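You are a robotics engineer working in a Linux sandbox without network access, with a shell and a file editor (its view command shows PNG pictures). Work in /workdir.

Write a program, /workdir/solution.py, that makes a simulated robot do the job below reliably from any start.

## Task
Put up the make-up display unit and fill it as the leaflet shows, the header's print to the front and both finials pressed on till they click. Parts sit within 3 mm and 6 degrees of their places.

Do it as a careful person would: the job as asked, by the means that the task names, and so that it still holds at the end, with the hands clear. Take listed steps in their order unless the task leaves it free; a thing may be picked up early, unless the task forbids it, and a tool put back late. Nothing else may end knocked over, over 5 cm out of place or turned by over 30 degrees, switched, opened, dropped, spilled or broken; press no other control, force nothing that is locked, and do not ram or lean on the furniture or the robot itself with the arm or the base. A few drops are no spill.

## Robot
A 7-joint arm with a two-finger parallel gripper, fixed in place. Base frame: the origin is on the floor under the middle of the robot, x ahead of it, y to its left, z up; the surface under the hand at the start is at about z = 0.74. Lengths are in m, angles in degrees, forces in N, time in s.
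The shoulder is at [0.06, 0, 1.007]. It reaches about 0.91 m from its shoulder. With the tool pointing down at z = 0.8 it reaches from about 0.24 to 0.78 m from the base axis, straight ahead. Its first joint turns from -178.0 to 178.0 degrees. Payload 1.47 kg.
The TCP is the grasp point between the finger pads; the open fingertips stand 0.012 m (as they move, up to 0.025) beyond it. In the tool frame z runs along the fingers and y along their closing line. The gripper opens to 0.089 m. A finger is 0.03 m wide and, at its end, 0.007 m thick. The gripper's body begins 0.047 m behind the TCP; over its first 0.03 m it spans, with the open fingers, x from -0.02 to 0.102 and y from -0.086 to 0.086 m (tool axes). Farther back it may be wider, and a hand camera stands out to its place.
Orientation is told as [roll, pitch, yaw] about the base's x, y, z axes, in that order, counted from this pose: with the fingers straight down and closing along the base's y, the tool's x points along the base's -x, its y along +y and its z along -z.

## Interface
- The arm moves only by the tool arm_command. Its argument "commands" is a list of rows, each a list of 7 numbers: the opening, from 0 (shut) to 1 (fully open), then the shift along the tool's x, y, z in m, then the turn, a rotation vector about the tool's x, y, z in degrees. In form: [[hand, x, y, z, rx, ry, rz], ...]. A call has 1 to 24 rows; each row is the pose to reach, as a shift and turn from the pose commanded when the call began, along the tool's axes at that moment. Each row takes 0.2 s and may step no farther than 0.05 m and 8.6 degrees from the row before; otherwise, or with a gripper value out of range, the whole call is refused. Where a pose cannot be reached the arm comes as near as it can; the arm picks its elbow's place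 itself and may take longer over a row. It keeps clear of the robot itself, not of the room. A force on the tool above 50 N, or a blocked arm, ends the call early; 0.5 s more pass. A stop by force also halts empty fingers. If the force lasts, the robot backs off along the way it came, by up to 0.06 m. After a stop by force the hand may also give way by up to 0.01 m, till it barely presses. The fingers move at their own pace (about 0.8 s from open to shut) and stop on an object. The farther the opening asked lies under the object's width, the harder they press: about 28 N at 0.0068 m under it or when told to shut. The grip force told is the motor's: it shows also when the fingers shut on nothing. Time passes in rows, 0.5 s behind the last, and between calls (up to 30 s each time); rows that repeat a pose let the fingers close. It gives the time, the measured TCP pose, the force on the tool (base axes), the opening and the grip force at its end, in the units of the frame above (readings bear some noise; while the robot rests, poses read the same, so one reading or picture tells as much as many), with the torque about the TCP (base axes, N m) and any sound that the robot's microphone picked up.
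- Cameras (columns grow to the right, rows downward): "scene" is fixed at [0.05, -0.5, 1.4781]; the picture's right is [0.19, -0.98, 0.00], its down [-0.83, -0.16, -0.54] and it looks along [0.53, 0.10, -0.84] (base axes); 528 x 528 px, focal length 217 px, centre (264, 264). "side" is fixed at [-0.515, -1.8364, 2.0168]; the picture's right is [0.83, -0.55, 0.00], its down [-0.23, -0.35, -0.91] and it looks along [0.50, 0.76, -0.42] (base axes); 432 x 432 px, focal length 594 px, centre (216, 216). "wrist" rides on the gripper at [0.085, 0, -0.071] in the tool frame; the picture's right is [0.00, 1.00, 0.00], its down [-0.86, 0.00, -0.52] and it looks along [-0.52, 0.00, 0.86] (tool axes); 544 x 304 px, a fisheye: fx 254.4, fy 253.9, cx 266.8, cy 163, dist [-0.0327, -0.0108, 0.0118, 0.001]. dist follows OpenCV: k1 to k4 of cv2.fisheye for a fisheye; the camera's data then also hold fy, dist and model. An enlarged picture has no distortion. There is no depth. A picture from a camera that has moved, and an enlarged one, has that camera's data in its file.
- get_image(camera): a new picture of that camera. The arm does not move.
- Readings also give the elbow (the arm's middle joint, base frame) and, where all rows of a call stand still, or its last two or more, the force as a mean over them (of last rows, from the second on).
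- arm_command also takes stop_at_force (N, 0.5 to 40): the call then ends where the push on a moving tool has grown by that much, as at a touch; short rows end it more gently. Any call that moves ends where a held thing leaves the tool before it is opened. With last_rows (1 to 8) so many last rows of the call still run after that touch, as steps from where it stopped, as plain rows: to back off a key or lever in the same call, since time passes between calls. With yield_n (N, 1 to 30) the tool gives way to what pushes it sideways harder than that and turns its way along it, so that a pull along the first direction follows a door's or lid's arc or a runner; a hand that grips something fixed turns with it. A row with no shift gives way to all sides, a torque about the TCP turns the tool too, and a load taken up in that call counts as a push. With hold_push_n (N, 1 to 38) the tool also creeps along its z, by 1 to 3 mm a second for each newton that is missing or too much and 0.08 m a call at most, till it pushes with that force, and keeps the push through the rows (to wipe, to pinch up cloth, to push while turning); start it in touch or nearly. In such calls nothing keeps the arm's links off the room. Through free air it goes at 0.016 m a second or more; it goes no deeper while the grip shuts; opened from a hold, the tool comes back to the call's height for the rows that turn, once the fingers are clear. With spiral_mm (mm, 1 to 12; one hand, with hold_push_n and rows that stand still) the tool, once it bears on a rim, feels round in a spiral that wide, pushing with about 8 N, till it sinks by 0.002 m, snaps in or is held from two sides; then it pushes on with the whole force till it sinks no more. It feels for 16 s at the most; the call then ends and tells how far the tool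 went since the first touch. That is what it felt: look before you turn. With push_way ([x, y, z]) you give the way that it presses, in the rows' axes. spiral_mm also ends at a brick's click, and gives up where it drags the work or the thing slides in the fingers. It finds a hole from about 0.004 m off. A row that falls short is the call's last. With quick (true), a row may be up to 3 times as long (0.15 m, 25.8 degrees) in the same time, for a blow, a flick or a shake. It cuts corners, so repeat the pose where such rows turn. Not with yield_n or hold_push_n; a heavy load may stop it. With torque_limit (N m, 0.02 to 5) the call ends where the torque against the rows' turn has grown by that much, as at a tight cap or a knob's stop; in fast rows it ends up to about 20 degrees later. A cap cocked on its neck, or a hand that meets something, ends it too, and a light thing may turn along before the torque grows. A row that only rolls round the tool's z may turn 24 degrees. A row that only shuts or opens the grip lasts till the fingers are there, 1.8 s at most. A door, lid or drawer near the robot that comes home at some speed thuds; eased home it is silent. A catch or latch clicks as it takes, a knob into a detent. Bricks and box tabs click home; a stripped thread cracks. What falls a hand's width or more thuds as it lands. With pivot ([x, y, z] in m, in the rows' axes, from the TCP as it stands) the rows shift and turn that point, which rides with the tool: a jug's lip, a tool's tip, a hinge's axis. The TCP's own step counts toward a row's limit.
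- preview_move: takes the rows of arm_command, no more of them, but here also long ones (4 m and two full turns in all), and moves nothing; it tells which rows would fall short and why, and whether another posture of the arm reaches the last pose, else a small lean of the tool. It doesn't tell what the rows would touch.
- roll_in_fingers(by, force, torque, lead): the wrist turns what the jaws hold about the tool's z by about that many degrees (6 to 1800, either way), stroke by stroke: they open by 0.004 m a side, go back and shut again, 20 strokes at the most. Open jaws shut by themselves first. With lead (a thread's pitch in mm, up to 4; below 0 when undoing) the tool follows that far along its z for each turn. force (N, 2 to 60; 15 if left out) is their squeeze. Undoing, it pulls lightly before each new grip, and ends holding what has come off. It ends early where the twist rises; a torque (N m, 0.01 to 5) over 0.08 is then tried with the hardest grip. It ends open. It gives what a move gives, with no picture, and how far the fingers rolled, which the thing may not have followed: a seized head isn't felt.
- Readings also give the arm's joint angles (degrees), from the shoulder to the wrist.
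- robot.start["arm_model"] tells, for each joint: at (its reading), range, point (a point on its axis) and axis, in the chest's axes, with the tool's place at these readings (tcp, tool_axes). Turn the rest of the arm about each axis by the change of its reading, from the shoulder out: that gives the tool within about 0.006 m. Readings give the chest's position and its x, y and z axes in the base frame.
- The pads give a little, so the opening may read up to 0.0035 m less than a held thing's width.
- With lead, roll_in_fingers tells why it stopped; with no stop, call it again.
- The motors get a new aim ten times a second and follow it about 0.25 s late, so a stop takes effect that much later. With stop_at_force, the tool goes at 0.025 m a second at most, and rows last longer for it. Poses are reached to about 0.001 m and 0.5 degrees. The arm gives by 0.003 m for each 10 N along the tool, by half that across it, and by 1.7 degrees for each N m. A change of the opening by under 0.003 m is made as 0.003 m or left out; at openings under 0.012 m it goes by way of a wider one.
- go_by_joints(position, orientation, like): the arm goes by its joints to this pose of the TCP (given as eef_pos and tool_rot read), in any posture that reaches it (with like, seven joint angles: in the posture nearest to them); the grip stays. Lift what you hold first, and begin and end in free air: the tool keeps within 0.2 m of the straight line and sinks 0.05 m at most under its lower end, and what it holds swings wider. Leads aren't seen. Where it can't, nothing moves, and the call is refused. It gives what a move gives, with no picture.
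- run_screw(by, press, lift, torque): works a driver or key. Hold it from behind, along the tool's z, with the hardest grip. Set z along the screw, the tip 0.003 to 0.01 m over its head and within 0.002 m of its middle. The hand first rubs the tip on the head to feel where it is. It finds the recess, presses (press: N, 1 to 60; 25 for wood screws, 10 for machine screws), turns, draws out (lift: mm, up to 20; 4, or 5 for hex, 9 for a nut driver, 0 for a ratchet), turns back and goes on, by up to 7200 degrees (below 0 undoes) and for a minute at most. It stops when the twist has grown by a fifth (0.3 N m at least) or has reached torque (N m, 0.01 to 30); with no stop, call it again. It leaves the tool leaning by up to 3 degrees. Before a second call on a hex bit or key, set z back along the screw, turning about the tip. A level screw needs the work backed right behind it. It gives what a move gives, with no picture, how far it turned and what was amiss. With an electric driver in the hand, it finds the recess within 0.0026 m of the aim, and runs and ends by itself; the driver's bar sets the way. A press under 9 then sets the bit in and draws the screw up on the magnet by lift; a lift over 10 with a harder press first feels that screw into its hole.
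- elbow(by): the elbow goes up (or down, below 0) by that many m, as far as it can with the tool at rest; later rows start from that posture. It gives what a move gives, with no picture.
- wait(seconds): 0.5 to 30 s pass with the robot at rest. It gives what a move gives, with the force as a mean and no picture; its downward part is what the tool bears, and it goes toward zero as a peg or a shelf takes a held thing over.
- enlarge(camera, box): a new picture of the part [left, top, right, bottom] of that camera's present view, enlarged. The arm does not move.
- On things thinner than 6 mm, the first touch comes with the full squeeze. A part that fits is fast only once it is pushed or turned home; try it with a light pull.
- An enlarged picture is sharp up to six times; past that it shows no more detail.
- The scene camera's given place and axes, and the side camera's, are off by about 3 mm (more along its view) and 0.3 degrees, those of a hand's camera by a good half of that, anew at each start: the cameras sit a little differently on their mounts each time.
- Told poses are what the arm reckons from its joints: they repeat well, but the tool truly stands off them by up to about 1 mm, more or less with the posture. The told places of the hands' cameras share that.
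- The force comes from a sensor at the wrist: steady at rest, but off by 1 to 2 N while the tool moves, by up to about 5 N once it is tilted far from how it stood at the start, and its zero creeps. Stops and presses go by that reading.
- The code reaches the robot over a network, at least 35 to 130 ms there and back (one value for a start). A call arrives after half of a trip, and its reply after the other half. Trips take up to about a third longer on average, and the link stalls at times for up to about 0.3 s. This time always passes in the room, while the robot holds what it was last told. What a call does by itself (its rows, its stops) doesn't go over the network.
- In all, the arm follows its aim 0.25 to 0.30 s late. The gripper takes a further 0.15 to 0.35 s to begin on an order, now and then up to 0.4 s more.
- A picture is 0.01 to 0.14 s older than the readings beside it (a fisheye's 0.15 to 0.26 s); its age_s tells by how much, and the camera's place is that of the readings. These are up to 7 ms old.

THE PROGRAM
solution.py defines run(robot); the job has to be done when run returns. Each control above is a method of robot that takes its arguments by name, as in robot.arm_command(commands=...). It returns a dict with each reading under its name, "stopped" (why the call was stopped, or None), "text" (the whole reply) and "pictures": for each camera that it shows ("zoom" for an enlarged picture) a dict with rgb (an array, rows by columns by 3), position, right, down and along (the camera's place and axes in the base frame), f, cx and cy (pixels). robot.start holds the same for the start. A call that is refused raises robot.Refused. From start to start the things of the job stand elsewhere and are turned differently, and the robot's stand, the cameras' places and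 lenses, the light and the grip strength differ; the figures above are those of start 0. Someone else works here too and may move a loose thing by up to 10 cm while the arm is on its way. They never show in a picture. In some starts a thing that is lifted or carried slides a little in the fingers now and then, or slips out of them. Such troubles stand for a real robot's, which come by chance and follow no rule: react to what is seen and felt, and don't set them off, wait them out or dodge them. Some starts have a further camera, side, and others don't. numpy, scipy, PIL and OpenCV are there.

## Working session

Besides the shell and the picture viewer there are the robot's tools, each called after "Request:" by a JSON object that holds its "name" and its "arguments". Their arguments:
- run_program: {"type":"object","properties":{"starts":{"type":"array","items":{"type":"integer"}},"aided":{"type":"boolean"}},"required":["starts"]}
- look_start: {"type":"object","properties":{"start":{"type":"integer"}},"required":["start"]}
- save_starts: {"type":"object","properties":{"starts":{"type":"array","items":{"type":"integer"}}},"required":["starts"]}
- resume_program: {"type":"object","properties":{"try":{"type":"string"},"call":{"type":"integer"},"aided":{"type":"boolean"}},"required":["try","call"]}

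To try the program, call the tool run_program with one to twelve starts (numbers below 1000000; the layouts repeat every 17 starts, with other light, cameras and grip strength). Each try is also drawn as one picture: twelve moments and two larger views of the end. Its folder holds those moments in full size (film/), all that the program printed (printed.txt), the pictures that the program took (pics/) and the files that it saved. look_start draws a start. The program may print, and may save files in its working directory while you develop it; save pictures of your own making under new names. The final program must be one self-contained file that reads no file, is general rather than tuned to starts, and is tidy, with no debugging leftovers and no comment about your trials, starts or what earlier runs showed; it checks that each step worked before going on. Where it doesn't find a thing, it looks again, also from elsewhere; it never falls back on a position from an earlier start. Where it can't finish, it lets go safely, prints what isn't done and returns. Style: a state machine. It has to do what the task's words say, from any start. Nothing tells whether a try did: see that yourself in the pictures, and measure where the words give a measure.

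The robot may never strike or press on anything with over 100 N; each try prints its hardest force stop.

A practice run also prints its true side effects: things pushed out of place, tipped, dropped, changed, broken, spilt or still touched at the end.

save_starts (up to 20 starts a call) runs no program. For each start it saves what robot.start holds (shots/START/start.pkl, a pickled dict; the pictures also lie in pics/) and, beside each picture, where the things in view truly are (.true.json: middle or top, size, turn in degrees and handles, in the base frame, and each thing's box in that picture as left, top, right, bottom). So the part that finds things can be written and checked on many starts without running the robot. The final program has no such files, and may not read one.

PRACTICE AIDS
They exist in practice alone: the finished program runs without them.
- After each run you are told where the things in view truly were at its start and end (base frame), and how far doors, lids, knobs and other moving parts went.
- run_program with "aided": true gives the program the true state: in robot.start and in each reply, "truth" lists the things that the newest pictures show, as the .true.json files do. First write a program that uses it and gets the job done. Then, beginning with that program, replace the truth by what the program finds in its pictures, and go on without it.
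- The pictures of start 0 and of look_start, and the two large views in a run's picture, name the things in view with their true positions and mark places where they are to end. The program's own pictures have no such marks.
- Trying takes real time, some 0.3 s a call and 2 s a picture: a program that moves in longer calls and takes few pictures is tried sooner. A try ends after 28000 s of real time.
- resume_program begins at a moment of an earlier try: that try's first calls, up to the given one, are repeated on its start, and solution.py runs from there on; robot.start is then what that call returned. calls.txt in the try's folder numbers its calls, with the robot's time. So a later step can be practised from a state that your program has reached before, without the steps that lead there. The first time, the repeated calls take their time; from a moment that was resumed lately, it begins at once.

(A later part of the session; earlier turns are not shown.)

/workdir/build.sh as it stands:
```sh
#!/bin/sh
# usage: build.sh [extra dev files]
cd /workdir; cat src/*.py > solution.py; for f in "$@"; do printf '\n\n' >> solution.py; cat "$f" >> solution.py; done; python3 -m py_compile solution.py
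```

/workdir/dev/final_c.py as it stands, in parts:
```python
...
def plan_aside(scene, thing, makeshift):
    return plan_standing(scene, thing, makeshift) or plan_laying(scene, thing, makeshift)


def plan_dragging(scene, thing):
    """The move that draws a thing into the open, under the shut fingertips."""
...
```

```bash
cd /workdir && cat src/70_job.py
```

```text
# -------------------------------------------------------------------- the job

# Where the camera stands for the survey and what it looks at.
SURVEY = [((0.47, -0.42), (0.51, -0.42)), ((0.42, -0.20), (0.45, -0.20)), ((0.55, -0.05), (0.55, -0.05)),
          ((0.47, 0.00), (0.30, 0.00)), ((0.43, 0.17), (0.45, 0.17)), ((0.47, 0.42), (0.51, 0.40)),
          ((0.66, 0.44), (0.66, 0.36)), ((0.78, 0.14), (0.66, 0.17)), ((0.78, -0.14), (0.62, -0.14)),
          ((0.71, -0.38), (0.61, -0.37))]
SURVEY_HEIGHT, OVER_ALL = 1.15, 1.035
CALIBRATION = [(1.02, -110), (0.93, -110), (0.93, -40), (0.93, 40), (0.93, 110), (1.02, 110)]  # height, twist
SHUT = 0.3 * MM  # what the opening reads at the most with nothing between the fingers
HOVER = 0.005  # of a part's foot over the mouth of its seat
LIGHT_TOUCH, DRAG_FORCE, TOUCH, PRESS_FORCE = 3.0, 4.0, 6.0, 42.0
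HOME = 3.5 * MM  # how far over its seat's floor a part may seem to stop
HOPS = (0, 1, -1, 0.5, -0.5, 2, -2, 0, 1.5, -1.5)  # where a corner of the header tries for its groove (mm)
RAIL_HOPS = (0, 1, -1, 2, -2, 0)  # and the rail for its slot
BESIDE_GROOVE = 5.8 * MM  # from the middle of a post's groove to the middle of its wall
MOST_SETBACKS, MOST_LOOKS, MOST_ALARMS, MOST_TROUBLES, MOST_LIFTED = 9, 3, 2, 25, 9


class State(Enum):
    START = auto()
    SURVEY = auto()
    CHOOSE = auto()
    APPROACH = auto()
    DRAG = auto()
    GRASP = auto()
    CARRY = auto()
    GAUGE = auto()
    ALIGN = auto()
    THREAD = auto()
    INSERT = auto()
    SET_DOWN = auto()
    RELEASE = auto()
    PRESS = auto()
    RECOVER = auto()
    PUT_BACK = auto()
    FINISH = auto()
    DONE = auto()


class Job:
    """Each state has the method of its name, which does its work and gives the next state."""

    def __init__(self, robot):
        self.arm, self.scene = Arm(robot), Scene()
        self.move = None  # what is being done
        self.surveyed = False  # nothing was touched since the last survey
        self.lost = set()  # the things that were looked for from all sides in vain
        self.clicked = set()  # the seats whose finials are fast
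        self.wedged = set()  # the fallen things around which room is being made
        self.setbacks, self.alarms = Counter(), Counter()  # by the things' names
        self.troubles = 0
        self.faults = (Trouble, robot.Refused, ValueError, LookupError)  # the last two from a senseless picture

    def run(self):
        state = State.START
        while state is not State.DONE:
            try:
                state = getattr(self, state.name.lower())()
            except self.faults as trouble:
                print(f"{state.name.lower()}: {trouble}")
                self.troubles += 1
                if self.move:
                    self.setbacks[self.move.thing.name] += 1
                state = State.DONE if state is State.FINISH else State.RECOVER

    # ---- states

    def start(self):
        tool = self.arm.tool
        self.arm.rows(shifted(tool, np.outer(np.arange(1, 9) / 8, Z) * max(CLEAR_HEIGHT - tool[2, 3], 0)))
        return State.SURVEY

    def survey(self):
        scene, views = self.scene, []
        for attempt in range(MOST_LOOKS):
            views = views[-2 * len(SURVEY):] + self.look_around(attempt)
            if "base" not in scene.things:
                self.calibrate(views)
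            scene.recognise(views)
            missing = {thing.name for thing in scene.missing()}
            if missing <= self.lost:
                break
        self.lost, self.surveyed = missing, True
        return State.CHOOSE if "base" in scene.things else State.FINISH

    def choose(self):
        scene = self.scene
        for seat in self.unclicked():
            self.move = plan_pressing(scene, seat)
            if self.move and self.setbacks[self.move.thing.name] < MOST_SETBACKS:
                self.surveyed = False
                return State.PRESS
        self.move = None
        empty = [seat for seat in SEATS if not scene.occupant(seat)]
        if any(seat.kind == "header" for seat in empty):  # the finials would shut its grooves
            empty = [seat for seat in empty if seat.kind != "finial"]
        placed = [scene.occupant(seat) for seat in SEATS]
        loose = [t for t in scene.besides()
                 if t.kind in PURCHASES and t not in placed and self.setbacks[t.name] < MOST_SETBACKS]
        for step in sorted({seat.step for seat in empty}):
            pairs = [(thing, seat) for seat in empty if seat.step == step and scene.carriers(seat)
                     for thing in loose if (thing.kind, thing.paint) == (seat.kind, seat.paint)]
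            self.move = (self.plan_freeing(t for t in loose if t.name in self.wedged) or self.plan(pairs, loose)
                         or self.plan_freeing(t for t in dict(pairs) if self.surveyed and t.kind != "header"))
            if self.move:
                self.surveyed = False
                return State.APPROACH
            if pairs and not self.surveyed:
                return State.SURVEY
        return State.FINISH if self.surveyed else State.SURVEY

    def approach(self):
        arm, move = self.arm, self.move
        if arm.drift > WOUND_UP:
            self.fly_anew(self.survey_poses(0)[2])
        self.travel(approach(move.pick, LOOK_HEIGHT), opening_for(move.hold))
        self.watch(0.4)
        for _ in range(MOST_LOOKS):
            old = self.scene.things[move.thing.name]
            thing = self.locate(old, arm.close_view(old.corners, 25), loose=True)
            if abs(thing.tilt - old.tilt) > 4 or apart(old.pose, thing.pose)[1] > 15:
                self.setbacks[thing.name] += 1
                return State.CHOOSE
            self.move = move = move._replace(thing=thing, pick=thing.pose @ inverse(old.pose) @ move.pick)
            height = arm.tool[2, 3] - move.pick[2, 3]
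            if height < 2 * LOOK_HEIGHT and apart(arm.tool, approach(move.pick, height))[0] < 4 * MM:
                break
            self.check_room(move.pick)
            arm.come_down_to(approach(move.pick, LOOK_HEIGHT), step=0.03, rest=2)
        return State.GRASP if move.hold.width else State.DRAG

    def drag(self):
        """Draws a thing that can't be taken where it lies into the open."""
        arm, (thing, _, pick, place, *_) = self.arm, self.move
        self.setbacks[thing.name] += 1
        arm.go(approach(pick, arm.tool[2, 3] - pick[2, 3]), approach(pick, 2 * HOME), step=0.02)
        if not arm.feel([approach(pick, -3 * HOME)], LIGHT_TOUCH, 0.0015):
            raise Trouble(f"the fingertips didn't meet the {thing.name}")
        arm.wipe(place_of(place) - place_of(pick), DRAG_FORCE)
        arm.go(shifted(arm.tool, (pick[2, 3] + 0.02 - arm.tool[2, 3]) * Z), step=0.012)
        return State.SURVEY

    def grasp(self):
        arm, (thing, hold, pick, *_) = self.arm, self.move
        top = thing.corners[:, 2].max() - pick[2, 3] + fingertip(arm.opening)
        above = approach(pick, min(top + 0.012, arm.tool[2, 3] - pick[2, 3]))
        arm.go(approach(pick, arm.tool[2, 3] - pick[2, 3]), above, step=0.02)
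        if arm.feel([above, pick], TOUCH, 0.005):
            raise Trouble(f"the hand met something on its way down to the {thing.name}")
        off = inverse(pick) @ arm.tool
        arm.open_to(0)
        if not self.has(hold):
            arm.open_to(opening_for(hold))
            raise Trouble(f"the fingers didn't close on the {thing.name}")
        arm.grip = hold.grip @ pose(place_of(off) * [1, 0, 1]) @ turn(turn_of(off) * Y)
        del self.scene.things[thing.name]
        return State.CARRY

    def carry(self):
        arm, seat = self.arm, self.move.seat
        arm.go(shifted(arm.tool, 0.025 * Z), step=0.008)
        self.check_hold()
        self.travel(shifted(self.goal(), ((seat.depth if seat else 0) + HOVER) * Z))
        self.watch(0.2)
        if not seat:
            return State.SET_DOWN
        return State.GAUGE if seat.kind == "header" else State.ALIGN

    def gauge(self):
        """Rests the header on the posts to feel how far it has slid in the fingers: the camera sees it edge on."""
        arm, across = self.arm, self.seat_pose()[:3, 1]
        self.look_at_seat()
        aside = np.copysign(BESIDE_GROOVE, across @ (SHOULDER - place_of(arm.tool))) * across
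        resting = shifted(self.goal(), self.move.seat.depth * Z + aside)
        arm.go(shifted(resting, (arm.tool[2, 3] - resting[2, 3]) * Z), step=0.012)
        if not arm.feel([shifted(resting, -2 * HOME * Z)], LIGHT_TOUCH, 0.0015):
            raise Trouble("the header didn't meet the posts")
        self.note_slide(resting)
        arm.go(shifted(arm.tool, 2 * HOVER * Z), step=0.004, rest=2)
        return State.ALIGN

    def align(self):
        arm, seat = self.arm, self.move.seat
        for look in range(2 * MOST_LOOKS):
            if not self.look_at_seat() and look == 1:
                arm.go(shifted(arm.tool, LOOK_HEIGHT * Z), step=0.012, rest=2)
                self.look_at_seat()
            hover = shifted(self.goal(), (seat.depth + HOVER) * Z)
            distance, angle = apart(self.held.pose, arm.within_reach(hover) @ inverse(arm.grip))
            if distance < 1.5 * MM and angle < 0.7:
                return State.THREAD if seat.kind == "header" else State.INSERT
            self.check_room(self.goal())
            arm.go(shifted(hover, max(arm.tool[2, 3] - hover[2, 3], HOVER) * Z), step=0.012)
            if arm.feel([hover], TOUCH, 0.005, rest=2):
                arm.go(shifted(arm.tool, 0.02 * Z), step=0.012, rest=2)
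        raise Trouble(f"the {self.move.thing.name} didn't come to rest over its seat")

    def thread(self):
        """Leads the header's corners into the grooves one after the other.

        The posts rock in their sockets and would follow a corner that rubs on
        them, so a corner that doesn't go in is lifted before it tries again.
        """
        arm, half = self.arm, self.move.thing.shape.halves[0, 0]
        mouth = shifted(self.seat_pose(), self.move.seat.depth * Z)
        side = np.sign(mouth[:3, 0] @ (SHOULDER - posture(arm.tool).wrist))

        def tool_at(outward, first, second):
            """From how far the first corner is pushed outward, and each corner's (across, up), in mm."""
            corner, other = np.array([side * half, 0, 0]), np.array([-side * half, 0, 0])
            shift, reach = np.array([side * outward, *first]) * MM, np.array([side * outward, *second]) * MM
            tilt = swing(other - corner, other + reach - corner - shift)
            return mouth @ shifted(turned_about(np.eye(4), corner, tilt), shift) @ arm.grip

        def lower(high, low):
            for hop in HOPS:
                arm.go(high(hop), step=0.004)
                if not arm.feel([low(hop)], LIGHT_TOUCH, 0.0012):
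                    return hop
                arm.go(high(hop), step=0.004)
            raise Trouble("the header doesn't find the grooves")

        found = lower(lambda hop: tool_at(-2.5, (hop, 4), (0, 17)), lambda hop: tool_at(-2.5, (hop, -8), (0, 5)))
        lower(lambda hop: tool_at(1.5, (found, -8), (hop, 5)), lambda hop: tool_at(1.5, (found, -8), (hop, -8)))
        return State.INSERT

    def insert(self):
        """Lowers the part into its seat. The rail would tip over an end that bears, so it first tries lengthwise."""
        arm, seat, goal = self.arm, self.move.seat, self.goal()
        height, clicks = arm.tool[2, 3] - goal[2, 3], arm.clicks
        for count, hop in enumerate(RAIL_HOPS if seat.kind == "rail" else (0,)):
            aim = shifted(goal, hop * MM * self.seat_pose()[:3, 0])
            if count:
                arm.go(shifted(aim, height * Z), step=0.004)
            arm.feel([shifted(aim, (height - MM) * Z), shifted(aim, -HOME * Z)], TOUCH, 0.002)
            if arm.tool[2, 3] - goal[2, 3] < HOME:
                break
        else:
            arm.worm_down(12)
        if seat.kind == "header" and arm.tool[2, 3] - goal[2, 3] < seat.depth / 3:  # only its floor stops it so deep
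            self.note_slide(goal)
            return State.RELEASE
        if arm.clicks > clicks:
            self.clicked.add(seat.name)
        if arm.tool[2, 3] - goal[2, 3] < HOME:
            return State.RELEASE
        self.setbacks[self.move.thing.name] += 1
        arm.go(shifted(arm.tool, (goal[2, 3] + seat.depth + 2 * HOVER - arm.tool[2, 3]) * Z), step=0.008, rest=2)
        if self.setbacks[self.move.thing.name] % 3 == 0:
            raise Trouble(f"the {self.move.thing.name} doesn't go into its seat")
        return State.ALIGN

    def set_down(self):
        arm = self.arm
        self.look_at_held(arm.close_view(self.held.corners))
        goal = self.goal()
        self.check_room(goal)
        arm.go(shifted(goal, (arm.tool[2, 3] - goal[2, 3]) * Z), step=0.02)
        touched = (arm.feel([shifted(goal, 8 * MM * Z)], TOUCH, 0.005)
                   or arm.feel([shifted(goal, -4 * MM * Z)], LIGHT_TOUCH, 0.0015))
        if not touched or arm.tool[2, 3] - goal[2, 3] > 4 * MM:
            raise Trouble(f"the {self.move.thing.name} didn't meet the ground where it should")
        return State.RELEASE

    def release(self):
        arm, move = self.arm, self.move
        self.check_hold()
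        self.scene.put(self.held)
        self.wedged.discard(move.thing.name)
        arm.grip = None
        arm.open_to(opening_for(move.hold))
        thing = self.scene.things[move.thing.name]
        rise = thing.corners[:, 2].max() - arm.tool[2, 3] + fingertip(arm.opening) + 0.015
        arm.go(shifted(arm.tool, max(rise, 0.03) * Z), step=0.012, rest=2)
        self.locate(thing, arm.close_view(thing.corners, 25), [self.seat_pose()] if move.seat else [], loose=True)
        if not (move.seat and self.scene.occupant(move.seat)):
            self.setbacks[thing.name] += 1
        return State.CHOOSE

    def press(self):
        """Presses a finial on with the tips of the shut fingers."""
        arm, (thing, hold, _, tool, seat, _) = self.arm, self.move
        self.travel(shifted(tool, 0.02 * Z), 0.035)
        for post in self.scene.carriers(seat):
            self.locate(post, arm.close_view(post.corners))
        tool = self.seat_pose() @ hold.grip
        arm.open_to(0)
        arm.go(shifted(tool, 0.02 * Z), shifted(tool, 2 * HOME * Z), step=0.008)
        if arm.press(PRESS_FORCE):
            self.clicked.add(seat.name)
        else:
            self.setbacks[thing.name] += 2
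        arm.go(shifted(tool, 0.03 * Z), step=0.008)
        return State.CHOOSE

    def recover(self):
        if self.arm.grip is not None:
            self.arm.open_to(0)
            if self.arm.width > SHUT:
                return State.PUT_BACK
        self.arm.grip = self.move = None
        return State.SURVEY if self.troubles < MOST_TROUBLES else State.FINISH

    def put_back(self):
        """Returns the held thing to where it was taken; if that fails, it is lowered where it is."""
        arm, move = self.arm, self.move
        try:
            self.travel(shifted(move.pick, 0.03 * Z))
            self.look_at_held(arm.close_view(self.held.corners))
            back = move.pick @ inverse(move.hold.grip) @ arm.grip
            arm.come_down_to(shifted(back, 0.03 * Z), step=0.02)
        except self.faults as trouble:
            print(f"put_back: {trouble}")
        if arm.width > SHUT:
            arm.feel([shifted(arm.tool, (TABLE_Z - self.held.corners[:, 2].min() - HOME) * Z)], LIGHT_TOUCH, 0.002)
            self.scene.put(self.held)
        arm.grip = None
        arm.open_to(max(arm.width, move.hold.width) + SLACK_OPENING)
        return State.RECOVER

    def finish(self):
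        undone = [seat.name for seat in SEATS if "base" not in self.scene.things or not self.scene.occupant(seat)]
        undone += [f"{seat.name} (no click)" for seat in self.unclicked()] if "base" in self.scene.things else []
        print("Not in place: " + ", ".join(undone) if undone else "The display unit is up and filled.")
        self.fly(self.survey_poses(0)[2])
        return State.DONE

    # ---- planning

    def plan(self, pairs, loose):
        """The next move for these things and seats: one that gets a thing on, else one that makes room for that."""
        for makeshift in (False, True):
            for scene in self.scene.doubted(dict(pairs)):
                if move := self.plan_onward(scene, pairs, makeshift):
                    return move
            hindrances = [other for pair in pairs for other in self.hindrances(scene, pair, loose, makeshift)]
            moves = (plan_aside(s, other, makeshift) for other in hindrances for s in self.scene.doubted([other]))
            if move := next(filter(None, moves), None):
                return move
        stuck = (thing for thing in [*dict(pairs), *hindrances] if not plan_aside(scene, thing, True))
        return next(filter(None, (plan_dragging(self.scene, thing) for thing in stuck if thing.kind != "header")), None)

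    def plan_onward(self, scene, pairs, makeshift):
        """The best move into a seat, else a step on the way to one."""
        moves = []
        for thing, seat in pairs:
            moves += filter(None, [plan_seating(scene, thing, seat)])
            if moves and moves[-1].mark > ROOMY:
                break
        things = {thing: seat for thing, seat in pairs if thing.kind != "header"}
        if all(move.mark < FAIR - 2 * self.setbacks[move.thing.name] for move in moves):
            standing = filter(None, (plan_standing(scene, thing, makeshift) for thing in things))
            moves += [move for move in standing
                      if move.thing.tilt > 10 or plan_seating(scene, after(move), things[move.thing])]
        if not moves:
            moves += filter(None, (plan_laying(scene, thing, makeshift, seat)
                                   for thing, seat in things.items() if thing.tilt > 10))
        return max(moves, key=lambda move: move.mark + 3 * (move.seat is not None), default=None)

    def hindrances(self, scene, pair, loose, makeshift):
        """The loose things that keep a thing from getting on toward its seat."""
        thing, seat = pair
        ends = np.array([thing.middle, place_of(scene.seat_pose(seat))])
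        gaps = {other: np.linalg.norm(ends - other.middle, axis=1).min() - other.shape.radius - thing.shape.radius
                for other in loose if other is not thing and other.kind != "header"}
        near = sorted((other for other in gaps if gaps[other] < 0.07), key=gaps.get)
        if not (near and self.plan_onward(scene.without(*near), [pair], makeshift)):
            return []
        return [other for other in near if self.plan_onward(scene.without(other), [pair], makeshift)] or near

    def plan_freeing(self, things):
        """The move that gets one of the things out from among other parts or, till there is one, takes a part away.

        That may be a part that is in its seat already; it is put back afterwards.
        """
        scene = self.scene
        for thing in things:
            near = sorted((t for t in scene.besides(thing.name) if self.may_be_lifted(t)),
                          key=lambda other: np.linalg.norm((other.middle - thing.middle)[:2]))[:MOST_LIFTED]
            for count in range(len(near) + 1):
                cleared = scene.without(*near[:count])
                if move := plan_aside(cleared, thing, True) or plan_dragging(cleared, thing):
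                    self.wedged.add(thing.name)
                    return plan_aside(scene, near[count - 1], False) if count else move
            self.wedged.discard(thing.name)
        return None

    def may_be_lifted(self, thing):
        carries = any(thing in self.scene.carriers(seat) and self.scene.occupant(seat) for seat in SEATS)
        return (thing.kind in ("lipstick", "bottle", "pot", "post") and not carries
                and self.setbacks[thing.name] < MOST_SETBACKS / 2)

    def unclicked(self):
        return [seat for seat in SEATS
                if seat.kind == "finial" and self.scene.occupant(seat) and seat.name not in self.clicked]

    def seat_pose(self):
        move = self.move
        frame = self.scene.seat_pose(move.seat)
        if frame is None:
            raise Trouble(f"what carries the {move.seat.name} isn't in place")
        return turned_like(move.thing.shape, frame, after(move).pose)

    def goal(self):
        """The tool's pose when the held thing is where it is going. A slight tilt is left as it is."""
        move = self.move
        frame = self.seat_pose() if move.seat else after(move).pose
        tilt = swing(frame[:3, 2], self.held.pose[:3, 2])
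        if np.linalg.norm(tilt) < 0.6 and apart(frame, self.held.pose)[0] < 0.12:
            frame = pose(place_of(frame), (turn(tilt) @ frame)[:3, :3])
        return frame @ self.arm.grip

    def check_room(self, tool):
        relief = Relief(self.scene.with_heap_lower(HEAP_DOUBTS[-1]), self.move.thing.name)
        if relief.lack(tool[None], hand_around(self.move.hold), [(0, 0)]).max() > 0:
            raise Trouble(f"there is no room for the hand at the {self.move.thing.name}")

    # ---- moving

    @property
    def held(self):
        return self.move.thing.at(self.arm.tool @ inverse(self.arm.grip))

    def has(self, hold):
        return max(hold.width - 4.5 * MM, SHUT) < self.arm.width < hold.width + 3 * MM

    def check_hold(self):
        if not self.has(self.move.hold):
            raise Trouble(f"the {self.move.thing.name} slipped out of the fingers")

    def note_slide(self, tool):
        """The upright thing in the fingers bears where it should with the tool at that pose."""
        self.check_hold()
        slid = self.arm.tool[2, 3] - tool[2, 3]
        if abs(slid) > 2 * MM:
            self.arm.grip = shifted(self.arm.grip, slid * Z)

    def travel(self, goal, opening=None):
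        """Takes the hand, and what it holds, over everything to a pose straight above the goal."""
        arm = self.arm
        points = hand_points(round(arm.width, 3), round(arm.width if opening is None else opening, 3))
        if arm.grip is not None:
            points = np.vstack([points, apply(inverse(arm.grip), surface(self.move.thing.shape))])
        path = Relief(self.scene).route(arm.tool, goal, points[::2], laden=arm.grip is not None)
        if path is None:
            raise Trouble("the arm has no free way there")
        if apart(arm.tool, path[0])[0] > 0.005:
            arm.go(path[0], step=0.03)
        arm.keep_elbow_up()
        arm.opening = arm.opening if opening is None else opening
        arm.go(*path[1:], rest=2)

    def fly(self, goal):
        """Takes the empty hand to a pose high over the table."""
        arm = self.arm
        if arm.tool[2, 3] > OVER_ALL and arm.width > 0.08 and arm.jump(goal):
            return
        try:
            self.travel(goal, FULL_OPENING)
        except Trouble:
            if not self.fly_anew(goal):
                raise

    def fly_anew(self, goal):
        """The same from any posture, which is put right on the way; tells whether it could."""
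        self.arm.withdraw()
        self.arm.open_to(FULL_OPENING)
        return self.arm.tool[2, 3] > OVER_ALL and self.arm.jump(goal)

    # ---- looking

    @staticmethod
    def survey_poses(attempt):
        """Later attempts look from a little to the side."""
        aside = 0.05 * (0, 1, -1)[attempt]
        poses = [looking([x - abs(aside) * (x > 0.6), y + aside, SURVEY_HEIGHT], [*target, TABLE_Z + 0.02],
                         0.3 * bearing(np.array([x, y]))) for (x, y), target in SURVEY]
        return [p for p in poses if reachable(p)]

    def look_around(self, attempt):
        poses, views = self.survey_poses(attempt), []
        first = int(apart(self.arm.tool, np.array(poses))[0].argmin())
        for tool in poses[first:] + poses[:first]:
            self.fly(tool)
            views += [self.arm.wide_view(), self.arm.close_view()]
        return views

    def calibrate(self, views):
        """Finds the base and, from pictures of it, the camera's true place on the hand."""
        arm, base = self.arm, self.scene.find_base(views)
        if base:
            close = []
            for height, twist in CALIBRATION:
                place = np.r_[base.middle[:2], height]
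                self.travel(shifted(leaning(np.zeros(3), bearing(place - SHOULDER) + 180 + twist), place))
                close.append(arm.close_view(base.corners))
            base, arm.mount = calibrate(base, close, arm.mount)
            self.scene.put(base)
            for view in views:
                view.mount_at(arm.mount)

    def watch(self, radius):
        """Checks that the things in sight around the hand still are where they were."""
        view = self.arm.wide_view()
        colours = [Colours(view, self.scene.grey)]
        for thing in self.scene.besides():
            if (thing.kind in ("leaflet", "header") or self.alarms[thing.name] >= MOST_ALARMS
                    or np.linalg.norm(thing.middle - place_of(view.tool)) > radius):
                continue
            others = self.hiding(thing)
            share, seen = paint_seen(thing, colours, others)
            if seen > 0.15 and share < 0.12:
                result = fit(thing, [view], others, 0.002, (1, 1, 1, 1, 1, 1))
                if result.amount > 15 and result.share < GOOD_FIT:
                    self.alarms[thing.name] += 1
                    raise Trouble(f"the {thing.name} isn't where it was")

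    def hiding(self, thing):
        """All that may stand between the camera and a thing."""
        held = [] if self.arm.grip is None else [self.held]
        return [other for other in self.scene.besides() + held if other.name != thing.name]

    def locate(self, thing, view, alternatives=(), loose=False):
        """Brings a thing's pose up to date from a close picture, unless that shows too little of it."""
        others = self.hiding(thing)

        def fits(frames):
            starts = [(levelled(f), SETTLED) if thing.at(f).tilt < 1.5 else (f, (3, 3, 1, 2, 2, 3)) for f in frames]
            return [fit(thing.at(frame), [view], others, reach, slack)
                    for (frame, slack), reach in product(starts, (0.002, 0.005))]

        results = fits([thing.pose, *alternatives])
        if results[0].amount < IN_SIGHT:
            return thing
        result = first_or_better(results)
        if loose and (result.weakest < CLEAR_FIT or thing.kind == "rail"):
            result = first_or_better([result] + fits(slid_poses(thing)))
        if loose and thing.kind != "header" and not convincing(result, CLEAR_FIT):
            result = reconsider(result, [Colours(view, self.scene.grey)], others, self.scene)
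            result = result._replace(thing=self.scene.settled(result.thing, [view]))
        if not convincing(result, SURE_FIT if loose else GOOD_FIT):
            raise Trouble(f"the {thing.name} isn't where it was")
        found = result.thing
        if found.kind == "post" and found.tilt > 10:
            found = right_way_round(found, [view], others, thing.pose[:3, 2])
        self.scene.put(found)
        return found

    def look_at_held(self, view):
        """Brings the grip up to date; tells whether the picture allowed that."""
        self.check_hold()
        thing = self.move.thing.at(view.tool @ inverse(self.arm.grip))
        result = fit_held(thing, view, self.hiding(thing))
        if result:
            self.arm.grip = inverse(result.thing.pose) @ view.tool
        return result is not None

    def look_at_seat(self):
        """Sees the held part and what carries its seat in the same picture.

        The header hides the posts.
        """
        seat, held = self.move.seat, self.held
        mouth = held.at(shifted(self.goal() @ inverse(self.arm.grip), seat.depth * Z))
        view = self.arm.close_view(np.vstack([held.corners, mouth.corners]), 20)
        seen = self.look_at_held(view)
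        for carrier in self.scene.carriers(seat) if seat.kind != "header" else ():
            self.locate(carrier, view)
        return seen


def run(robot):
    Job(robot).run()
```

```bash
cd /workdir && cat src/55_plan.py
```

```text
# ------------------------------------------------------------ planning grasps

# A way to take a kind of thing (mm): the bearing of the closing line and the width along it, the heights
# between which the pads bear, how far under the top the fingertips may end, shifts to the side, how far the
# fingers reach past the line that they bear on, their most lean, and the roll after which all this holds.
Purchase = namedtuple("Purchase", "bearing width span depths offsets overs lean roll",
                      defaults=((0,), (15.5, 11, 7, 4), 180, 0))
PURCHASES = {
    "rail": [Purchase(90, 35, (0, 31), (13, 18), (0, -15, 15, -30, 30), (15.5,), 30)],
    "lipstick": [Purchase(0, 19, (35, 73), (14, 24, 32, 40)), Purchase(0, 18.5, (1, 33), (50, 62, 72))],
    "bottle": [Purchase(0, 22.6, (60, 86), (16, 25, 33)), Purchase(0, 29, (3, 53), (55, 65, 75))],
    "pot": [Purchase(0, 37, (1, 24), (10, 12, 18, 25, 30))],
    "post": [Purchase(90, 18, (0, 134), (24, 36, 55)), Purchase(0, 22, (0, 134), (24, 36, 55))],
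    "header": [Purchase(b, 4, (0, 99), (39,), (0, -20, 20, -40, 40), (15.5,), 30) for b in (90, 270)],
    "finial": [Purchase(0, 24.7, (0.5, 14.3), (15, 17.5, 23.5, 28))],
}
# Less sure ones, for things that have fallen awkwardly.
MAKESHIFTS = {
    "rail": [Purchase(b, width, (0, 31), (13, 18), (0, -30, 30, -55, 55, -75, 75), (15.5,), lean, roll)
             for b, width, lean, roll in ((90, 35, 180, 0), (90, 32, 90, 90), (270, 32, 90, 90))],
    "lipstick": [Purchase(0, 19, (35, 73), (14, 24, 40), (-6, 6), (4,)),
                 Purchase(0, 18.5, (1, 33), (62, 72), (-6, 6), (4,)),
                 *(Purchase(b, 74, (1, 18), (7, 14), lean=30, roll=90) for b in (90, 270))],
    "pot": [Purchase(0, 37, (1, 24), (6,)), *(Purchase(b, 25, (3, 34), (14, 24), lean=0, roll=90) for b in (90, 270))],
    "post": [Purchase(b, width, (0, 134), (24, 55, 90, 120, 140, 150), (-6, 0, 6), (4,))
             for b, width in ((90, 18), (0, 22))],
    "finial": [Purchase(0, 24.7, (0.5, 14.3), (11,)),
               *(Purchase(b, 20.5, (5, 20), (12, 17), lean=0, roll=90) for b in (90, 270))],
}
PAD_HALF, PAD_LENGTH = 13.5 * MM, 35 * MM
SLACK_OPENING = 9 * MM  # how much wider than the thing the fingers open
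LOOK_HEIGHT = 0.045
STEADY_LEAN = 30  # a part goes into its seat only if the fingers lean on it no more than this
ROOMY, FAIR = 8.0, 2.0  # marks of moves
LONGEST_DRAG = 0.12  # a drag's way is planned for twice that
HEMMED_IN, LEAST_GAIN = 0.1, 0.04  # the cost of a place without room for the hand, and what a drag has to save
OPEN_ROOM = [(14, -3), (30, -25), (50, -50)]  # around a thing that lies in the open: to the side and underneath

Hold = namedtuple("Hold", "grip width lean cost")  # grip: the tool's pose in the thing's axes
Move = namedtuple("Move", "thing hold pick place seat mark")  # without a seat the thing is only set down


def opening_for(hold):
    return max(hold.width + SLACK_OPENING, 15 * MM) if hold.width else 0.0


def hand_around(hold):
    return hand_points(opening_for(hold), hold.width)


@lru_cache(maxsize=None)
def holds(kind, makeshift):
    """All the ways to have a kind of thing between the pads."""
    shape, found = SHAPES[kind], []
    for way in PURCHASES[kind] + MAKESHIFTS.get(kind, []) * makeshift:
        hand, tip = surface(hand_shape(way.width * MM)), fingertip(way.width * MM)
        needed = np.where(hand[:, 2] < tip - PAD_LENGTH - 5 * MM, min(5, way.width / 3) * MM, -MM)
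        rolled = pose(shape.middle) @ turn(way.roll * X)
        half = apply(inverse(rolled), shape.corners)[:, 2].max()
        top = rolled @ pose(half * Z) @ turn((way.bearing - 90) * Z) @ FINGERS_DOWN
        leans = range(-way.lean, way.lean + 1, 15)
        for lean, over, depth, offset in product(leans, way.overs, way.depths, way.offsets):
            cos, sin = np.abs(heading(lean)[:2])
            fingertips = np.array([offset + np.copysign(1, lean) * (over - 15.5 * cos), 0, depth - 15.5 * sin]) * MM
            grip = top @ pose(fingertips) @ turn(lean * Y) @ pose(-tip * Z)
            axis = apply(top, np.outer(2 * half - np.arange(*way.span) * MM, Z) + offset * MM * X)
            x, _, z = apply(inverse(grip), axis).T
            contact = axis[(np.abs(x) < PAD_HALF) & (z < tip) & (z > tip - PAD_LENGTH)]
            sure = len(contact) >= 7 and abs(lean) <= 150 and (lean or over == 15.5)
            if (sure or makeshift and len(contact) >= 4) and (shape.distance(apply(grip, hand)) > needed).all():
                lever = np.linalg.norm((contact.mean(0) - shape.middle) * [1, 1, sin])
                cost = 12 / min(len(contact), 24) + lever / (0.01 if offset else 0.02) + (not sure) * (15.5 - over) / 5
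                found.append(Hold(grip, way.width * MM, round(angle_between(grip[:3, 2], -Z)), cost))
    return found


def touching(lean):
    """The tool's pose when the shut fingertips bear on the origin; leaning ones do so with their edge."""
    return FINGERS_DOWN @ turn(lean * Y) @ pose([np.sign(lean) * (PAD_HALF - 3 * MM), 0, -fingertip(0)])


def approach(tool, height):
    """The tool's pose this far back on its way down, which runs between the fingers' faces."""
    closing = tool[..., :3, 1]
    return shifted(tool, height * unit(Z - closing[..., 2:] * closing))


def marks(tools, points, carried, relief):
    """How good these poses are for the hand, and the points that it carries, to come down to; -inf if it can't."""
    out = np.full(len(tools), -np.inf)
    lean, slope = angle_between(tools[:, :3, 2], -Z), np.abs(angle_between(tools[:, :3, 1], Z) - 90)
    index = np.flatnonzero((lean < 95) & (slope < 47))
    if not len(index):
        return out
    index = index[reachable(tools[index], 1)]
    out[index] = np.minimum(relief.grade(tools[index], points),
                            relief.grade(approach(tools[index], 0.02), points[::3]))
    index = np.flatnonzero(np.isfinite(out))
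    if not len(index):
        return out
    sight = np.linspace(place_of(CAMERA_MOUNT), carried.mean(0), 40)[:-8]
    out[index] -= 1.5 * (relief.lack(tools[index], sight, [(7, -10)])[0] > 0)
    rise = relief.lack(tools[index], np.vstack([points[::3], carried]), [LEAST_ROOM])[0]
    raised = approach(tools[index], np.maximum(rise, LOOK_HEIGHT)[:, None])
    out[index[~reachable(drawn_in(raised), 0.5)]] = -np.inf
    angles, stretch, _ = posture(tools)
    return (out - lean / 20 - slope / 8 - (np.abs(angles[:, 6]) / 110) ** 2
            - np.maximum(stretch - 0.6, 0) * 20 - np.maximum(np.abs(angles[:, 4]) - 45, 0) / 30)


def best_pose(frames, hold, shape, relief):
    """The best of the tool poses that have this hold on a thing at one of the frames, and its mark."""
    tools = frames @ hold.grip
    grades = marks(tools, hand_around(hold), apply(inverse(hold.grip), surface(shape)[::3]), relief)
    return tools[grades.argmax()], grades.max()


def equal_poses(thing):
    """The poses that leave a thing as it is; those of a round one include some with a level x."""
    frame = thing.pose
    if not thing.shape.symmetry and thing.tilt > 1:
        frame = turned_like(thing.shape, frame, pose(axes=np.column_stack(
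            [level := unit(np.cross(Z, frame[:3, 2])), np.cross(frame[:3, 2], level), frame[:3, 2]])))
    return frame @ equal_turns(thing.shape)


def picks(thing, relief, most_lean, makeshift=False):
    """(mark, hold, tool pose) for each hold that can be had on the thing as it is."""
    frames, found = equal_poses(thing), []
    for hold in holds(thing.kind, makeshift):
        if hold.lean <= most_lean:
            tool, mark = best_pose(frames, hold, thing.shape, relief)
            if np.isfinite(mark):
                found.append((mark - hold.cost, hold, tool))
    return found


def best_move(thing, options, frames, relief, seat=None):
    """The best way to take the thing by one of the options to one of the frames; or None."""
    best = None
    for mark, hold, pick in sorted(options, key=lambda option: -option[0]) if len(frames) else ():
        if best and mark + sum(grade[2] for grade in GRADES) < best.mark:
            break
        place, more = best_pose(frames, hold, thing.shape, relief)
        if np.isfinite(more) and (best is None or mark + more > best.mark):
            best = Move(thing, hold, pick, place, seat, mark + more)
    return best


def out_of_ease(spots):
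    """How far spots lie from the ring in which the hand can lean every way."""
    return np.maximum(np.abs(np.linalg.norm(spots[..., :2] - SHOULDER[:2], axis=-1) - 0.51) - 0.07, 0)


def free_spots(scene, relief, near, radius, count=6):
    """Flat places on the table or a mat with much room around them."""
    coarse, every = relief.grown(4)[::5, ::5], 5 * CELL
    spots = np.dstack([np.moveaxis(np.indices(coarse.shape), 0, -1) * every + MAP[0], coarse])
    inside = ((spots[..., :2] > scene.table[0] + 0.03) & (spots[..., :2] < scene.table[1] - 0.03)).all(-1)
    low = coarse < TABLE_Z + (MAT_TOP + 2) * MM
    even = cv2.morphologyEx(coarse, cv2.MORPH_GRADIENT, np.ones((3, 3))) < 2 * MM
    flat = ndimage.distance_transform_edt(inside & low & even) * every > min(radius, 0.03) + 0.012
    flat &= out_of_ease(spots) < 0.12
    worth = (np.minimum(ndimage.distance_transform_edt(low) * every, 0.09) - 0.5 * out_of_ease(spots)
             - 0.1 * np.linalg.norm(spots - near, axis=-1))
    spots, worth, picked = spots[flat], worth[flat], []
    while len(picked) < count and len(spots):
        picked.append(spots[worth.argmax()])
        far = np.linalg.norm(spots - picked[-1], axis=1) > 0.08
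        spots, worth = spots[far], worth[far]
    return np.reshape(picked, (-1, 3))


def resting_poses(shape, spots, stances, relief):
    """The poses in which a shape has room to rest in one of the stances, with its middle over one of the spots."""
    frames = stances @ pose(-shape.middle)
    frames[:, 2, 3] -= lowest(shape, frames)
    frames = (pose(spots)[:, None] @ frames).reshape(-1, 4, 4)
    return frames[relief.lack(frames, surface(shape), [(7, -2)])[0] < 0]


def is_blocked(scene, thing, seat):
    """Whether another thing lies over a seat."""
    relief = Relief(scene, thing.name, "base", *(carrier.name for carrier in scene.carriers(seat)))
    return relief.lack(scene.seat_pose(seat)[None], surface(thing.shape), [(0, -5)]).max() > 0


def after(move):
    return move.thing.at(move.place @ inverse(move.hold.grip))


def plan_seating(scene, thing, seat):
    if is_blocked(scene, thing, seat):
        return None
    relief = Relief(scene, thing.name)
    options = [(mark - hold.lean / 10, hold, pick)
               for mark, hold, pick in picks(thing, relief, 90 if thing.kind == "finial" else STEADY_LEAN)]
    return best_move(thing, options, scene.seat_pose(seat) @ equal_turns(thing.shape), relief, seat)


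def plan_standing(scene, thing, makeshift):
    """The move that stands a thing on a free spot."""
    relief, shape = Relief(scene, thing.name), thing.shape
    spots = free_spots(scene, relief, thing.middle, np.hypot(*shape.corners.T[:2]).max())
    frames = resting_poses(shape, spots, turn(np.arange(0, 360, 20)[:, None] * Z), relief)
    return best_move(thing, picks(thing, relief, 90, makeshift), frames, relief)


def plan_laying(scene, thing, makeshift, seat=None):
    """The move that lays a thing down; with a seat, so that it can be stood up or taken there next.

    The rail is set on its end, since it can't be rolled between the pads.
    """
    relief, shape = Relief(scene, thing.name), thing.shape
    options, moves = picks(thing, relief, 180, makeshift), []
    spins = (90, 270) if thing.kind == "rail" else (0, 90, 180, 270)
    spots = free_spots(scene, relief, thing.middle, shape.radius) if options else []
    for spot, angle in product(spots, (90, -90, 45, -45, 0)):
        stances = turn((bearing(spot - SHOULDER) + angle + 90) * Z) @ turn(90 * X) @ turn(np.outer(spins, Z))
        move = best_move(thing, options, resting_poses(shape, spot[None], stances, relief), relief)
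        then = move if not (move and seat) else (plan_standing(scene, after(move), thing.kind == "rail")
                                                 or plan_seating(scene, after(move), seat))
        if then:
            moves.append(move._replace(mark=min(move.mark, then.mark)))
            if moves[-1].mark > 2 * FAIR or len(moves) == 5:
                break
    return max(moves, key=lambda move: move.mark, default=None)


def plan_aside(scene, thing, makeshift):
    return plan_standing(scene, thing, makeshift) or plan_laying(scene, thing, makeshift)


def hemmed_in(thing, shifts, relief):
    """For each shift of a thing: whether the hand would have no room to take it from straight above."""
    hemmed = np.ones(len(shifts), bool)
    for hold, frame in product(holds(thing.kind, True), equal_poses(thing)):
        tool = frame @ hold.grip
        if tool[2, 2] < -0.99 and hemmed.any():
            hemmed[hemmed] = relief.lack(shifted(tool, shifts[hemmed]), hand_around(hold)[::2], [GRADES[2]])[0] > 0
    return hemmed


def plan_dragging(scene, thing):
    """The move that draws a thing toward the open, under the shut fingertips."""
    relief, shape = Relief(scene, thing.name), thing.shape
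    ways = heading(bearing(scene.things["base"].pose[:3, 0]) + np.arange(0, 360, 5))
    ways = ways[:, None] * np.arange(0, 2 * LONGEST_DRAG, 0.005)[:, None]
    frames, ends = shifted(thing.pose, ways.reshape(-1, 3)), thing.middle + ways
    core = shape.middle + 0.88 * (surface(shape) - shape.middle)
    free = relief.lack(frames, core, [(0, -1)]).reshape(ways.shape[:2]) < 0
    free &= ((ends[..., :2] > scene.table[0] + 0.05) & (ends[..., :2] < scene.table[1] - 0.05)).all(-1)
    free[:, 0] = True
    free = np.logical_and.accumulate(free, axis=1)
    frames, costs = rested(shape, frames[free.ravel()], scene), np.full(free.shape, np.inf)
    costs[free] = (relief.lack(frames, surface(shape)[::3], OPEN_ROOM).clip(0, 0.03).sum(0)
                   + HEMMED_IN * hemmed_in(thing, place_of(frames - thing.pose), relief)
                   + 0.2 * out_of_ease(ends[free]) + 0.05 * np.linalg.norm(ways[free], axis=-1))
    top = pose([*thing.middle[:2], thing.corners[:, 2].max()]) @ turn(np.arange(0, 360, 15)[:, None] * Z)
    for index in costs.min(1).argsort():
        if costs[index].min() > costs[0, 0] - LEAST_GAIN:
            break
        way = ways[index, min(costs[index].argmin(), ways.shape[1] // 2)]
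        tools, grades = np.concatenate([top @ touching(lean) for lean in range(-60, 61, 15)]), np.inf
        for part in np.linspace(0, 1, 7):
            grades = np.minimum(grades, marks(shifted(tools, part * way), hand_points(0.0, 0.0),
                                              fingertip(0) * Z[None], relief))
            tools, grades = tools[np.isfinite(grades)], grades[np.isfinite(grades)]
        if len(tools):
            tool = tools[grades.argmax()]
            hold = Hold(inverse(thing.pose) @ tool, 0.0, 0, 0)
            return Move(thing, hold, tool, shifted(tool, way), None, grades.max())
    return None


def plan_pressing(scene, seat):
    """The move that sets the shut fingertips on the top of what sits in a seat."""
    thing = scene.occupant(seat)
    frames = scene.seat_pose(seat) @ equal_turns(thing.shape)
    for lean in (0, 6, -6, 12, -12, 20, -20):
        hold = Hold(pose(thing.shape.height * Z) @ touching(lean), 0.0, lean, 0)
        tool, mark = best_pose(frames, hold, thing.shape, Relief(scene, thing.name))
        if np.isfinite(mark):
            return Move(thing, hold, tool, tool, seat, mark)
    return None
```

```bash
cd /workdir && python3 - <<'EOF'
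p='src/70_job.py'
s=open(p).read()
old="""                if move := plan_aside(cleared, thing, True) or plan_dragging(cleared, thing):
                    self.wedged.add(thing.name)
                    return plan_aside(scene, near[count - 1], False) if count else move
"""
new="""                move = plan_aside(cleared, thing, True) or plan_dragging(cleared, thing)
                if move and (count or thing.name in self.wedged):
                    self.wedged.add(thing.name)
                    return plan_aside(scene, near[count - 1], False) if count else move
                if move:
                    break
"""
assert old in s
s=s.replace(old,new)
old="""        self.setbacks, self.alarms = Counter(), Counter()  # by the things' names
"""
new="""        self.setbacks, self.alarms, self.drags = Counter(), Counter(), Counter()  # by the things' names
"""
assert old in s
s=s.replace(old,new)
old="""        arm, (thing, _, pick, place, *_) = self.arm, self.move
        self.setbacks[thing.name] += 1
"""
new="""        arm, (thing, _, pick, place, *_) = self.arm, self.move
        self.drags[thing.name] += 1
        self.setbacks[thing.name] += self.drags[thing.name] % 2
"""
assert old in s
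s=s.replace(old,new)
open(p,'w').write(s)
EOF
./build.sh && awk 'length>120' solution.py | head; tail -5 solution.py; cp solution.py dev/final_d.py; python3 -m pyflakes solution.py 2>&1 | head; grep -n "open(\|pickle\|np.load\|imwrite\|truth" solution.py; diff dev/final_c.py dev/final_d.py | head -200
```

```text
        return seen


def run(robot):
    Job(robot).run()
python3.13: No module named pyflakes
346,348c346,352
< def pin_shape():
<     """The pin on a post's top, in the post's axes."""
<     s = Shape("pin", 1.5, 0)
---
> def post_marks_shape():
>     """What only the top end of a post has: the pin and the grooves' mouths."""
>     s = Shape("marks", 1.2, 2)
>     s.solid((22, 18), (0, POST_TOP))
>     for sx, sy in product((-1, 1), repeat=2):
>         s.line([sx * 11, sy * 2.7, 119], Z, 14, sx * X, sx * X, weight=0.3)
>         s.line([sx * 8, sy * 2.7, POST_TOP], X, 2.4, Z, Z, weight=0.5)
391c395
< HOLDER_MAT, PIN, DARK_POT = mat_shape(True), pin_shape(), pot_shape(None, "spot")
---
> HOLDER_MAT, POST_MARKS, DARK_POT = mat_shape(True), post_marks_shape(), pot_shape(None, "spot")
962,967c966,973
< def by_its_pin(post, views, others):
<     """The ends of a fallen post look much alike; this puts its top where the pin is seen."""
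<     ends = [fit(end, views, others, 0.002, (2,) * 6).thing for end in (post, end_for_end(post))]
<     pins = [fit(Thing("pin", PIN, end.pose), views, others + [end], MM, (0.3,) * 6) for end in ends]
<     as_it_is, turned = ((pin.share - 0.2) * pin.amount for pin in pins)
<     return ends[1] if turned > as_it_is + 1 else post
---
> def right_way_round(post, views, others, likely):
>     """A fallen post with its top where the pictures show it or, if they don't, about in the likely direction."""
>     def evidence(end):
>         frame = fit(end, views, others, 0.002, (2,) * 6).thing.pose
>         seen = fit(Thing("marks", POST_MARKS, frame), views, others, MM, (0.3,) * 6)
>         return (seen.share - 0.35) * seen.amount + frame[:3, 2] @ likely
> 
>     return max((post, end_for_end(post)), key=evidence)
1294c1300
<             thing = by_its_pin(thing, views, self.besides(thing.name))
---
>             thing = right_way_round(thing, views, self.besides(thing.name), thing.pose[:3, 2])
1618c1624,1625
<     "post": [Purchase(b, width, (0, 134), (24, 55, 90, 120), (-6, 0, 6), (4,)) for b, width in ((90, 18), (0, 22))],
---
>     "post": [Purchase(b, width, (0, 134), (24, 55, 90, 120, 140, 150), (-6, 0, 6), (4,))
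>              for b, width in ((90, 18), (0, 22))],
1626a1634,1635
> LONGEST_DRAG = 0.12  # a drag's way is planned for twice that
> HEMMED_IN, LEAST_GAIN = 0.1, 0.04  # the cost of a place without room for the hand, and what a drag has to save
1634c1643
<     return max(hold.width + SLACK_OPENING, 15 * MM)
---
>     return max(hold.width + SLACK_OPENING, 15 * MM) if hold.width else 0.0
1708,1709c1717,1718
< def picks(thing, relief, most_lean, makeshift=False):
<     """(mark, hold, tool pose) for each hold that can be had on the thing as it is."""
---
> def equal_poses(thing):
>     """The poses that leave a thing as it is; those of a round one include some with a level x."""
1714c1723,1728
<     found = []
---
>     return frame @ equal_turns(thing.shape)
> 
> 
> def picks(thing, relief, most_lean, makeshift=False):
>     """(mark, hold, tool pose) for each hold that can be had on the thing as it is."""
>     frames, found = equal_poses(thing), []
1717c1731
<             tool, mark = best_pose(frame @ equal_turns(thing.shape), hold, thing.shape, relief)
---
>             tool, mark = best_pose(frames, hold, thing.shape, relief)
1818a1833,1842
> def hemmed_in(thing, shifts, relief):
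>     """For each shift of a thing: whether the hand would have no room to take it from straight above."""
>     hemmed = np.ones(len(shifts), bool)
>     for hold, frame in product(holds(thing.kind, True), equal_poses(thing)):
>         tool = frame @ hold.grip
>         if tool[2, 2] < -0.99 and hemmed.any():
>             hemmed[hemmed] = relief.lack(shifted(tool, shifts[hemmed]), hand_around(hold)[::2], [GRADES[2]])[0] > 0
>     return hemmed
> 
> 
1820c1844
<     """The move that draws a thing into the open, under the shut fingertips."""
---
>     """The move that draws a thing toward the open, under the shut fingertips."""
1822c1846,1847
<     ways = heading(np.arange(0, 360, 5))[:, None] * np.arange(0, 0.12, 0.005)[:, None]
---
>     ways = heading(bearing(scene.things["base"].pose[:3, 0]) + np.arange(0, 360, 5))
>     ways = ways[:, None] * np.arange(0, 2 * LONGEST_DRAG, 0.005)[:, None]
1828,1830c1853,1857
<     crowding = relief.lack(rested(shape, frames, scene), surface(shape)[::3], OPEN_ROOM).clip(0, 0.03).sum(0)
<     costs = crowding.reshape(free.shape) + 0.2 * out_of_ease(ends) + 0.05 * np.linalg.norm(ways, axis=-1)
<     costs[~np.logical_and.accumulate(free, axis=1)] = np.inf
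---
>     free = np.logical_and.accumulate(free, axis=1)
>     frames, costs = rested(shape, frames[free.ravel()], scene), np.full(free.shape, np.inf)
>     costs[free] = (relief.lack(frames, surface(shape)[::3], OPEN_ROOM).clip(0, 0.03).sum(0)
>                    + HEMMED_IN * hemmed_in(thing, place_of(frames - thing.pose), relief)
>                    + 0.2 * out_of_ease(ends[free]) + 0.05 * np.linalg.norm(ways[free], axis=-1))
1832d1858
<     tools = np.concatenate([top @ touching(lean) for lean in range(-60, 61, 15)])
1834c1860
<         if costs[index].min() > costs[0, 0] - 3 * MM:
---
>         if costs[index].min() > costs[0, 0] - LEAST_GAIN:
1836,1839c1862,1868
<         way = ways[index, costs[index].argmin()]
<         grades = np.min([marks(shifted(tools, part * way), hand_points(0.015, 0.0), fingertip(0) * Z[None], relief)
<                          for part in (0, 1 / 3, 2 / 3, 1)], axis=0)
<         if np.isfinite(grades.max()):
---
>         way = ways[index, min(costs[index].argmin(), ways.shape[1] // 2)]
>         tools, grades = np.concatenate([top @ touching(lean) for lean in range(-60, 61, 15)]), np.inf
>         for part in np.linspace(0, 1, 7):
>             grades = np.minimum(grades, marks(shifted(tools, part * way), hand_points(0.0, 0.0),
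>                                               fingertip(0) * Z[None], relief))
>             tools, grades = tools[np.isfinite(grades)], grades[np.isfinite(grades)]
>         if len(tools):
2027c2056
< MOST_SETBACKS, MOST_LOOKS, MOST_ALARMS, MOST_TROUBLES = 9, 3, 2, 25
---
> MOST_SETBACKS, MOST_LOOKS, MOST_ALARMS, MOST_TROUBLES, MOST_LIFTED = 9, 3, 2, 25, 9
2060c2089,2090
<         self.setbacks, self.alarms = Counter(), Counter()  # by the things' names
---
>         self.wedged = set()  # the fallen things around which room is being made
>         self.setbacks, self.alarms, self.drags = Counter(), Counter(), Counter()  # by the things' names
2113c2143,2144
<             self.move = self.plan(pairs, loose)
---
>             self.move = (self.plan_freeing(t for t in loose if t.name in self.wedged) or self.plan(pairs, loose)
>                          or self.plan_freeing(t for t in dict(pairs) if self.surveyed and t.kind != "header"))
2144,2145c2175,2176
<         self.setbacks[thing.name] += 1
<         arm.open_to(0)
---
>         self.drags[thing.name] += 1
>         self.setbacks[thing.name] += self.drags[thing.name] % 2
2278a2310
>         self.wedged.discard(move.thing.name)
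2379a2412,2436
>     def plan_freeing(self, things):
>         """The move that gets one of the things out from among other parts or, till there is one, takes a part away.
> 
>         That may be a part that is in its seat already; it is put back afterwards.
>         """
>         scene = self.scene
>         for thing in things:
>             near = sorted((t for t in scene.besides(thing.name) if self.may_be_lifted(t)),
>                           key=lambda other: np.linalg.norm((other.middle - thing.middle)[:2]))[:MOST_LIFTED]
>             for count in range(len(near) + 1):
>                 cleared = scene.without(*near[:count])
>                 move = plan_aside(cleared, thing, True) or plan_dragging(cleared, thing)
>                 if move and (count or thing.name in self.wedged):
>                     self.wedged.add(thing.name)
>                     return plan_aside(scene, near[count - 1], False) if count else move
>                 if move:
>                     break
>             self.wedged.discard(thing.name)
>         return None
> 
>     def may_be_lifted(self, thing):
>         carries = any(thing in self.scene.carriers(seat) and self.scene.occupant(seat) for seat in SEATS)
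>         return (thing.kind in ("lipstick", "bottle", "pot", "post") and not carries
>                 and self.setbacks[thing.name] < MOST_SETBACKS / 2)
> 
2530,2532c2587,2591
<         thing = result.thing
<         self.scene.put(by_its_pin(thing, [view], others) if thing.kind == "post" and thing.tilt > 10 else thing)
<         return self.scene.things[thing.name]
---
>         found = result.thing
>         if found.kind == "post" and found.tilt > 10:
>             found = right_way_round(found, [view], others, thing.pose[:3, 2])
>         self.scene.put(found)
>         return found
```

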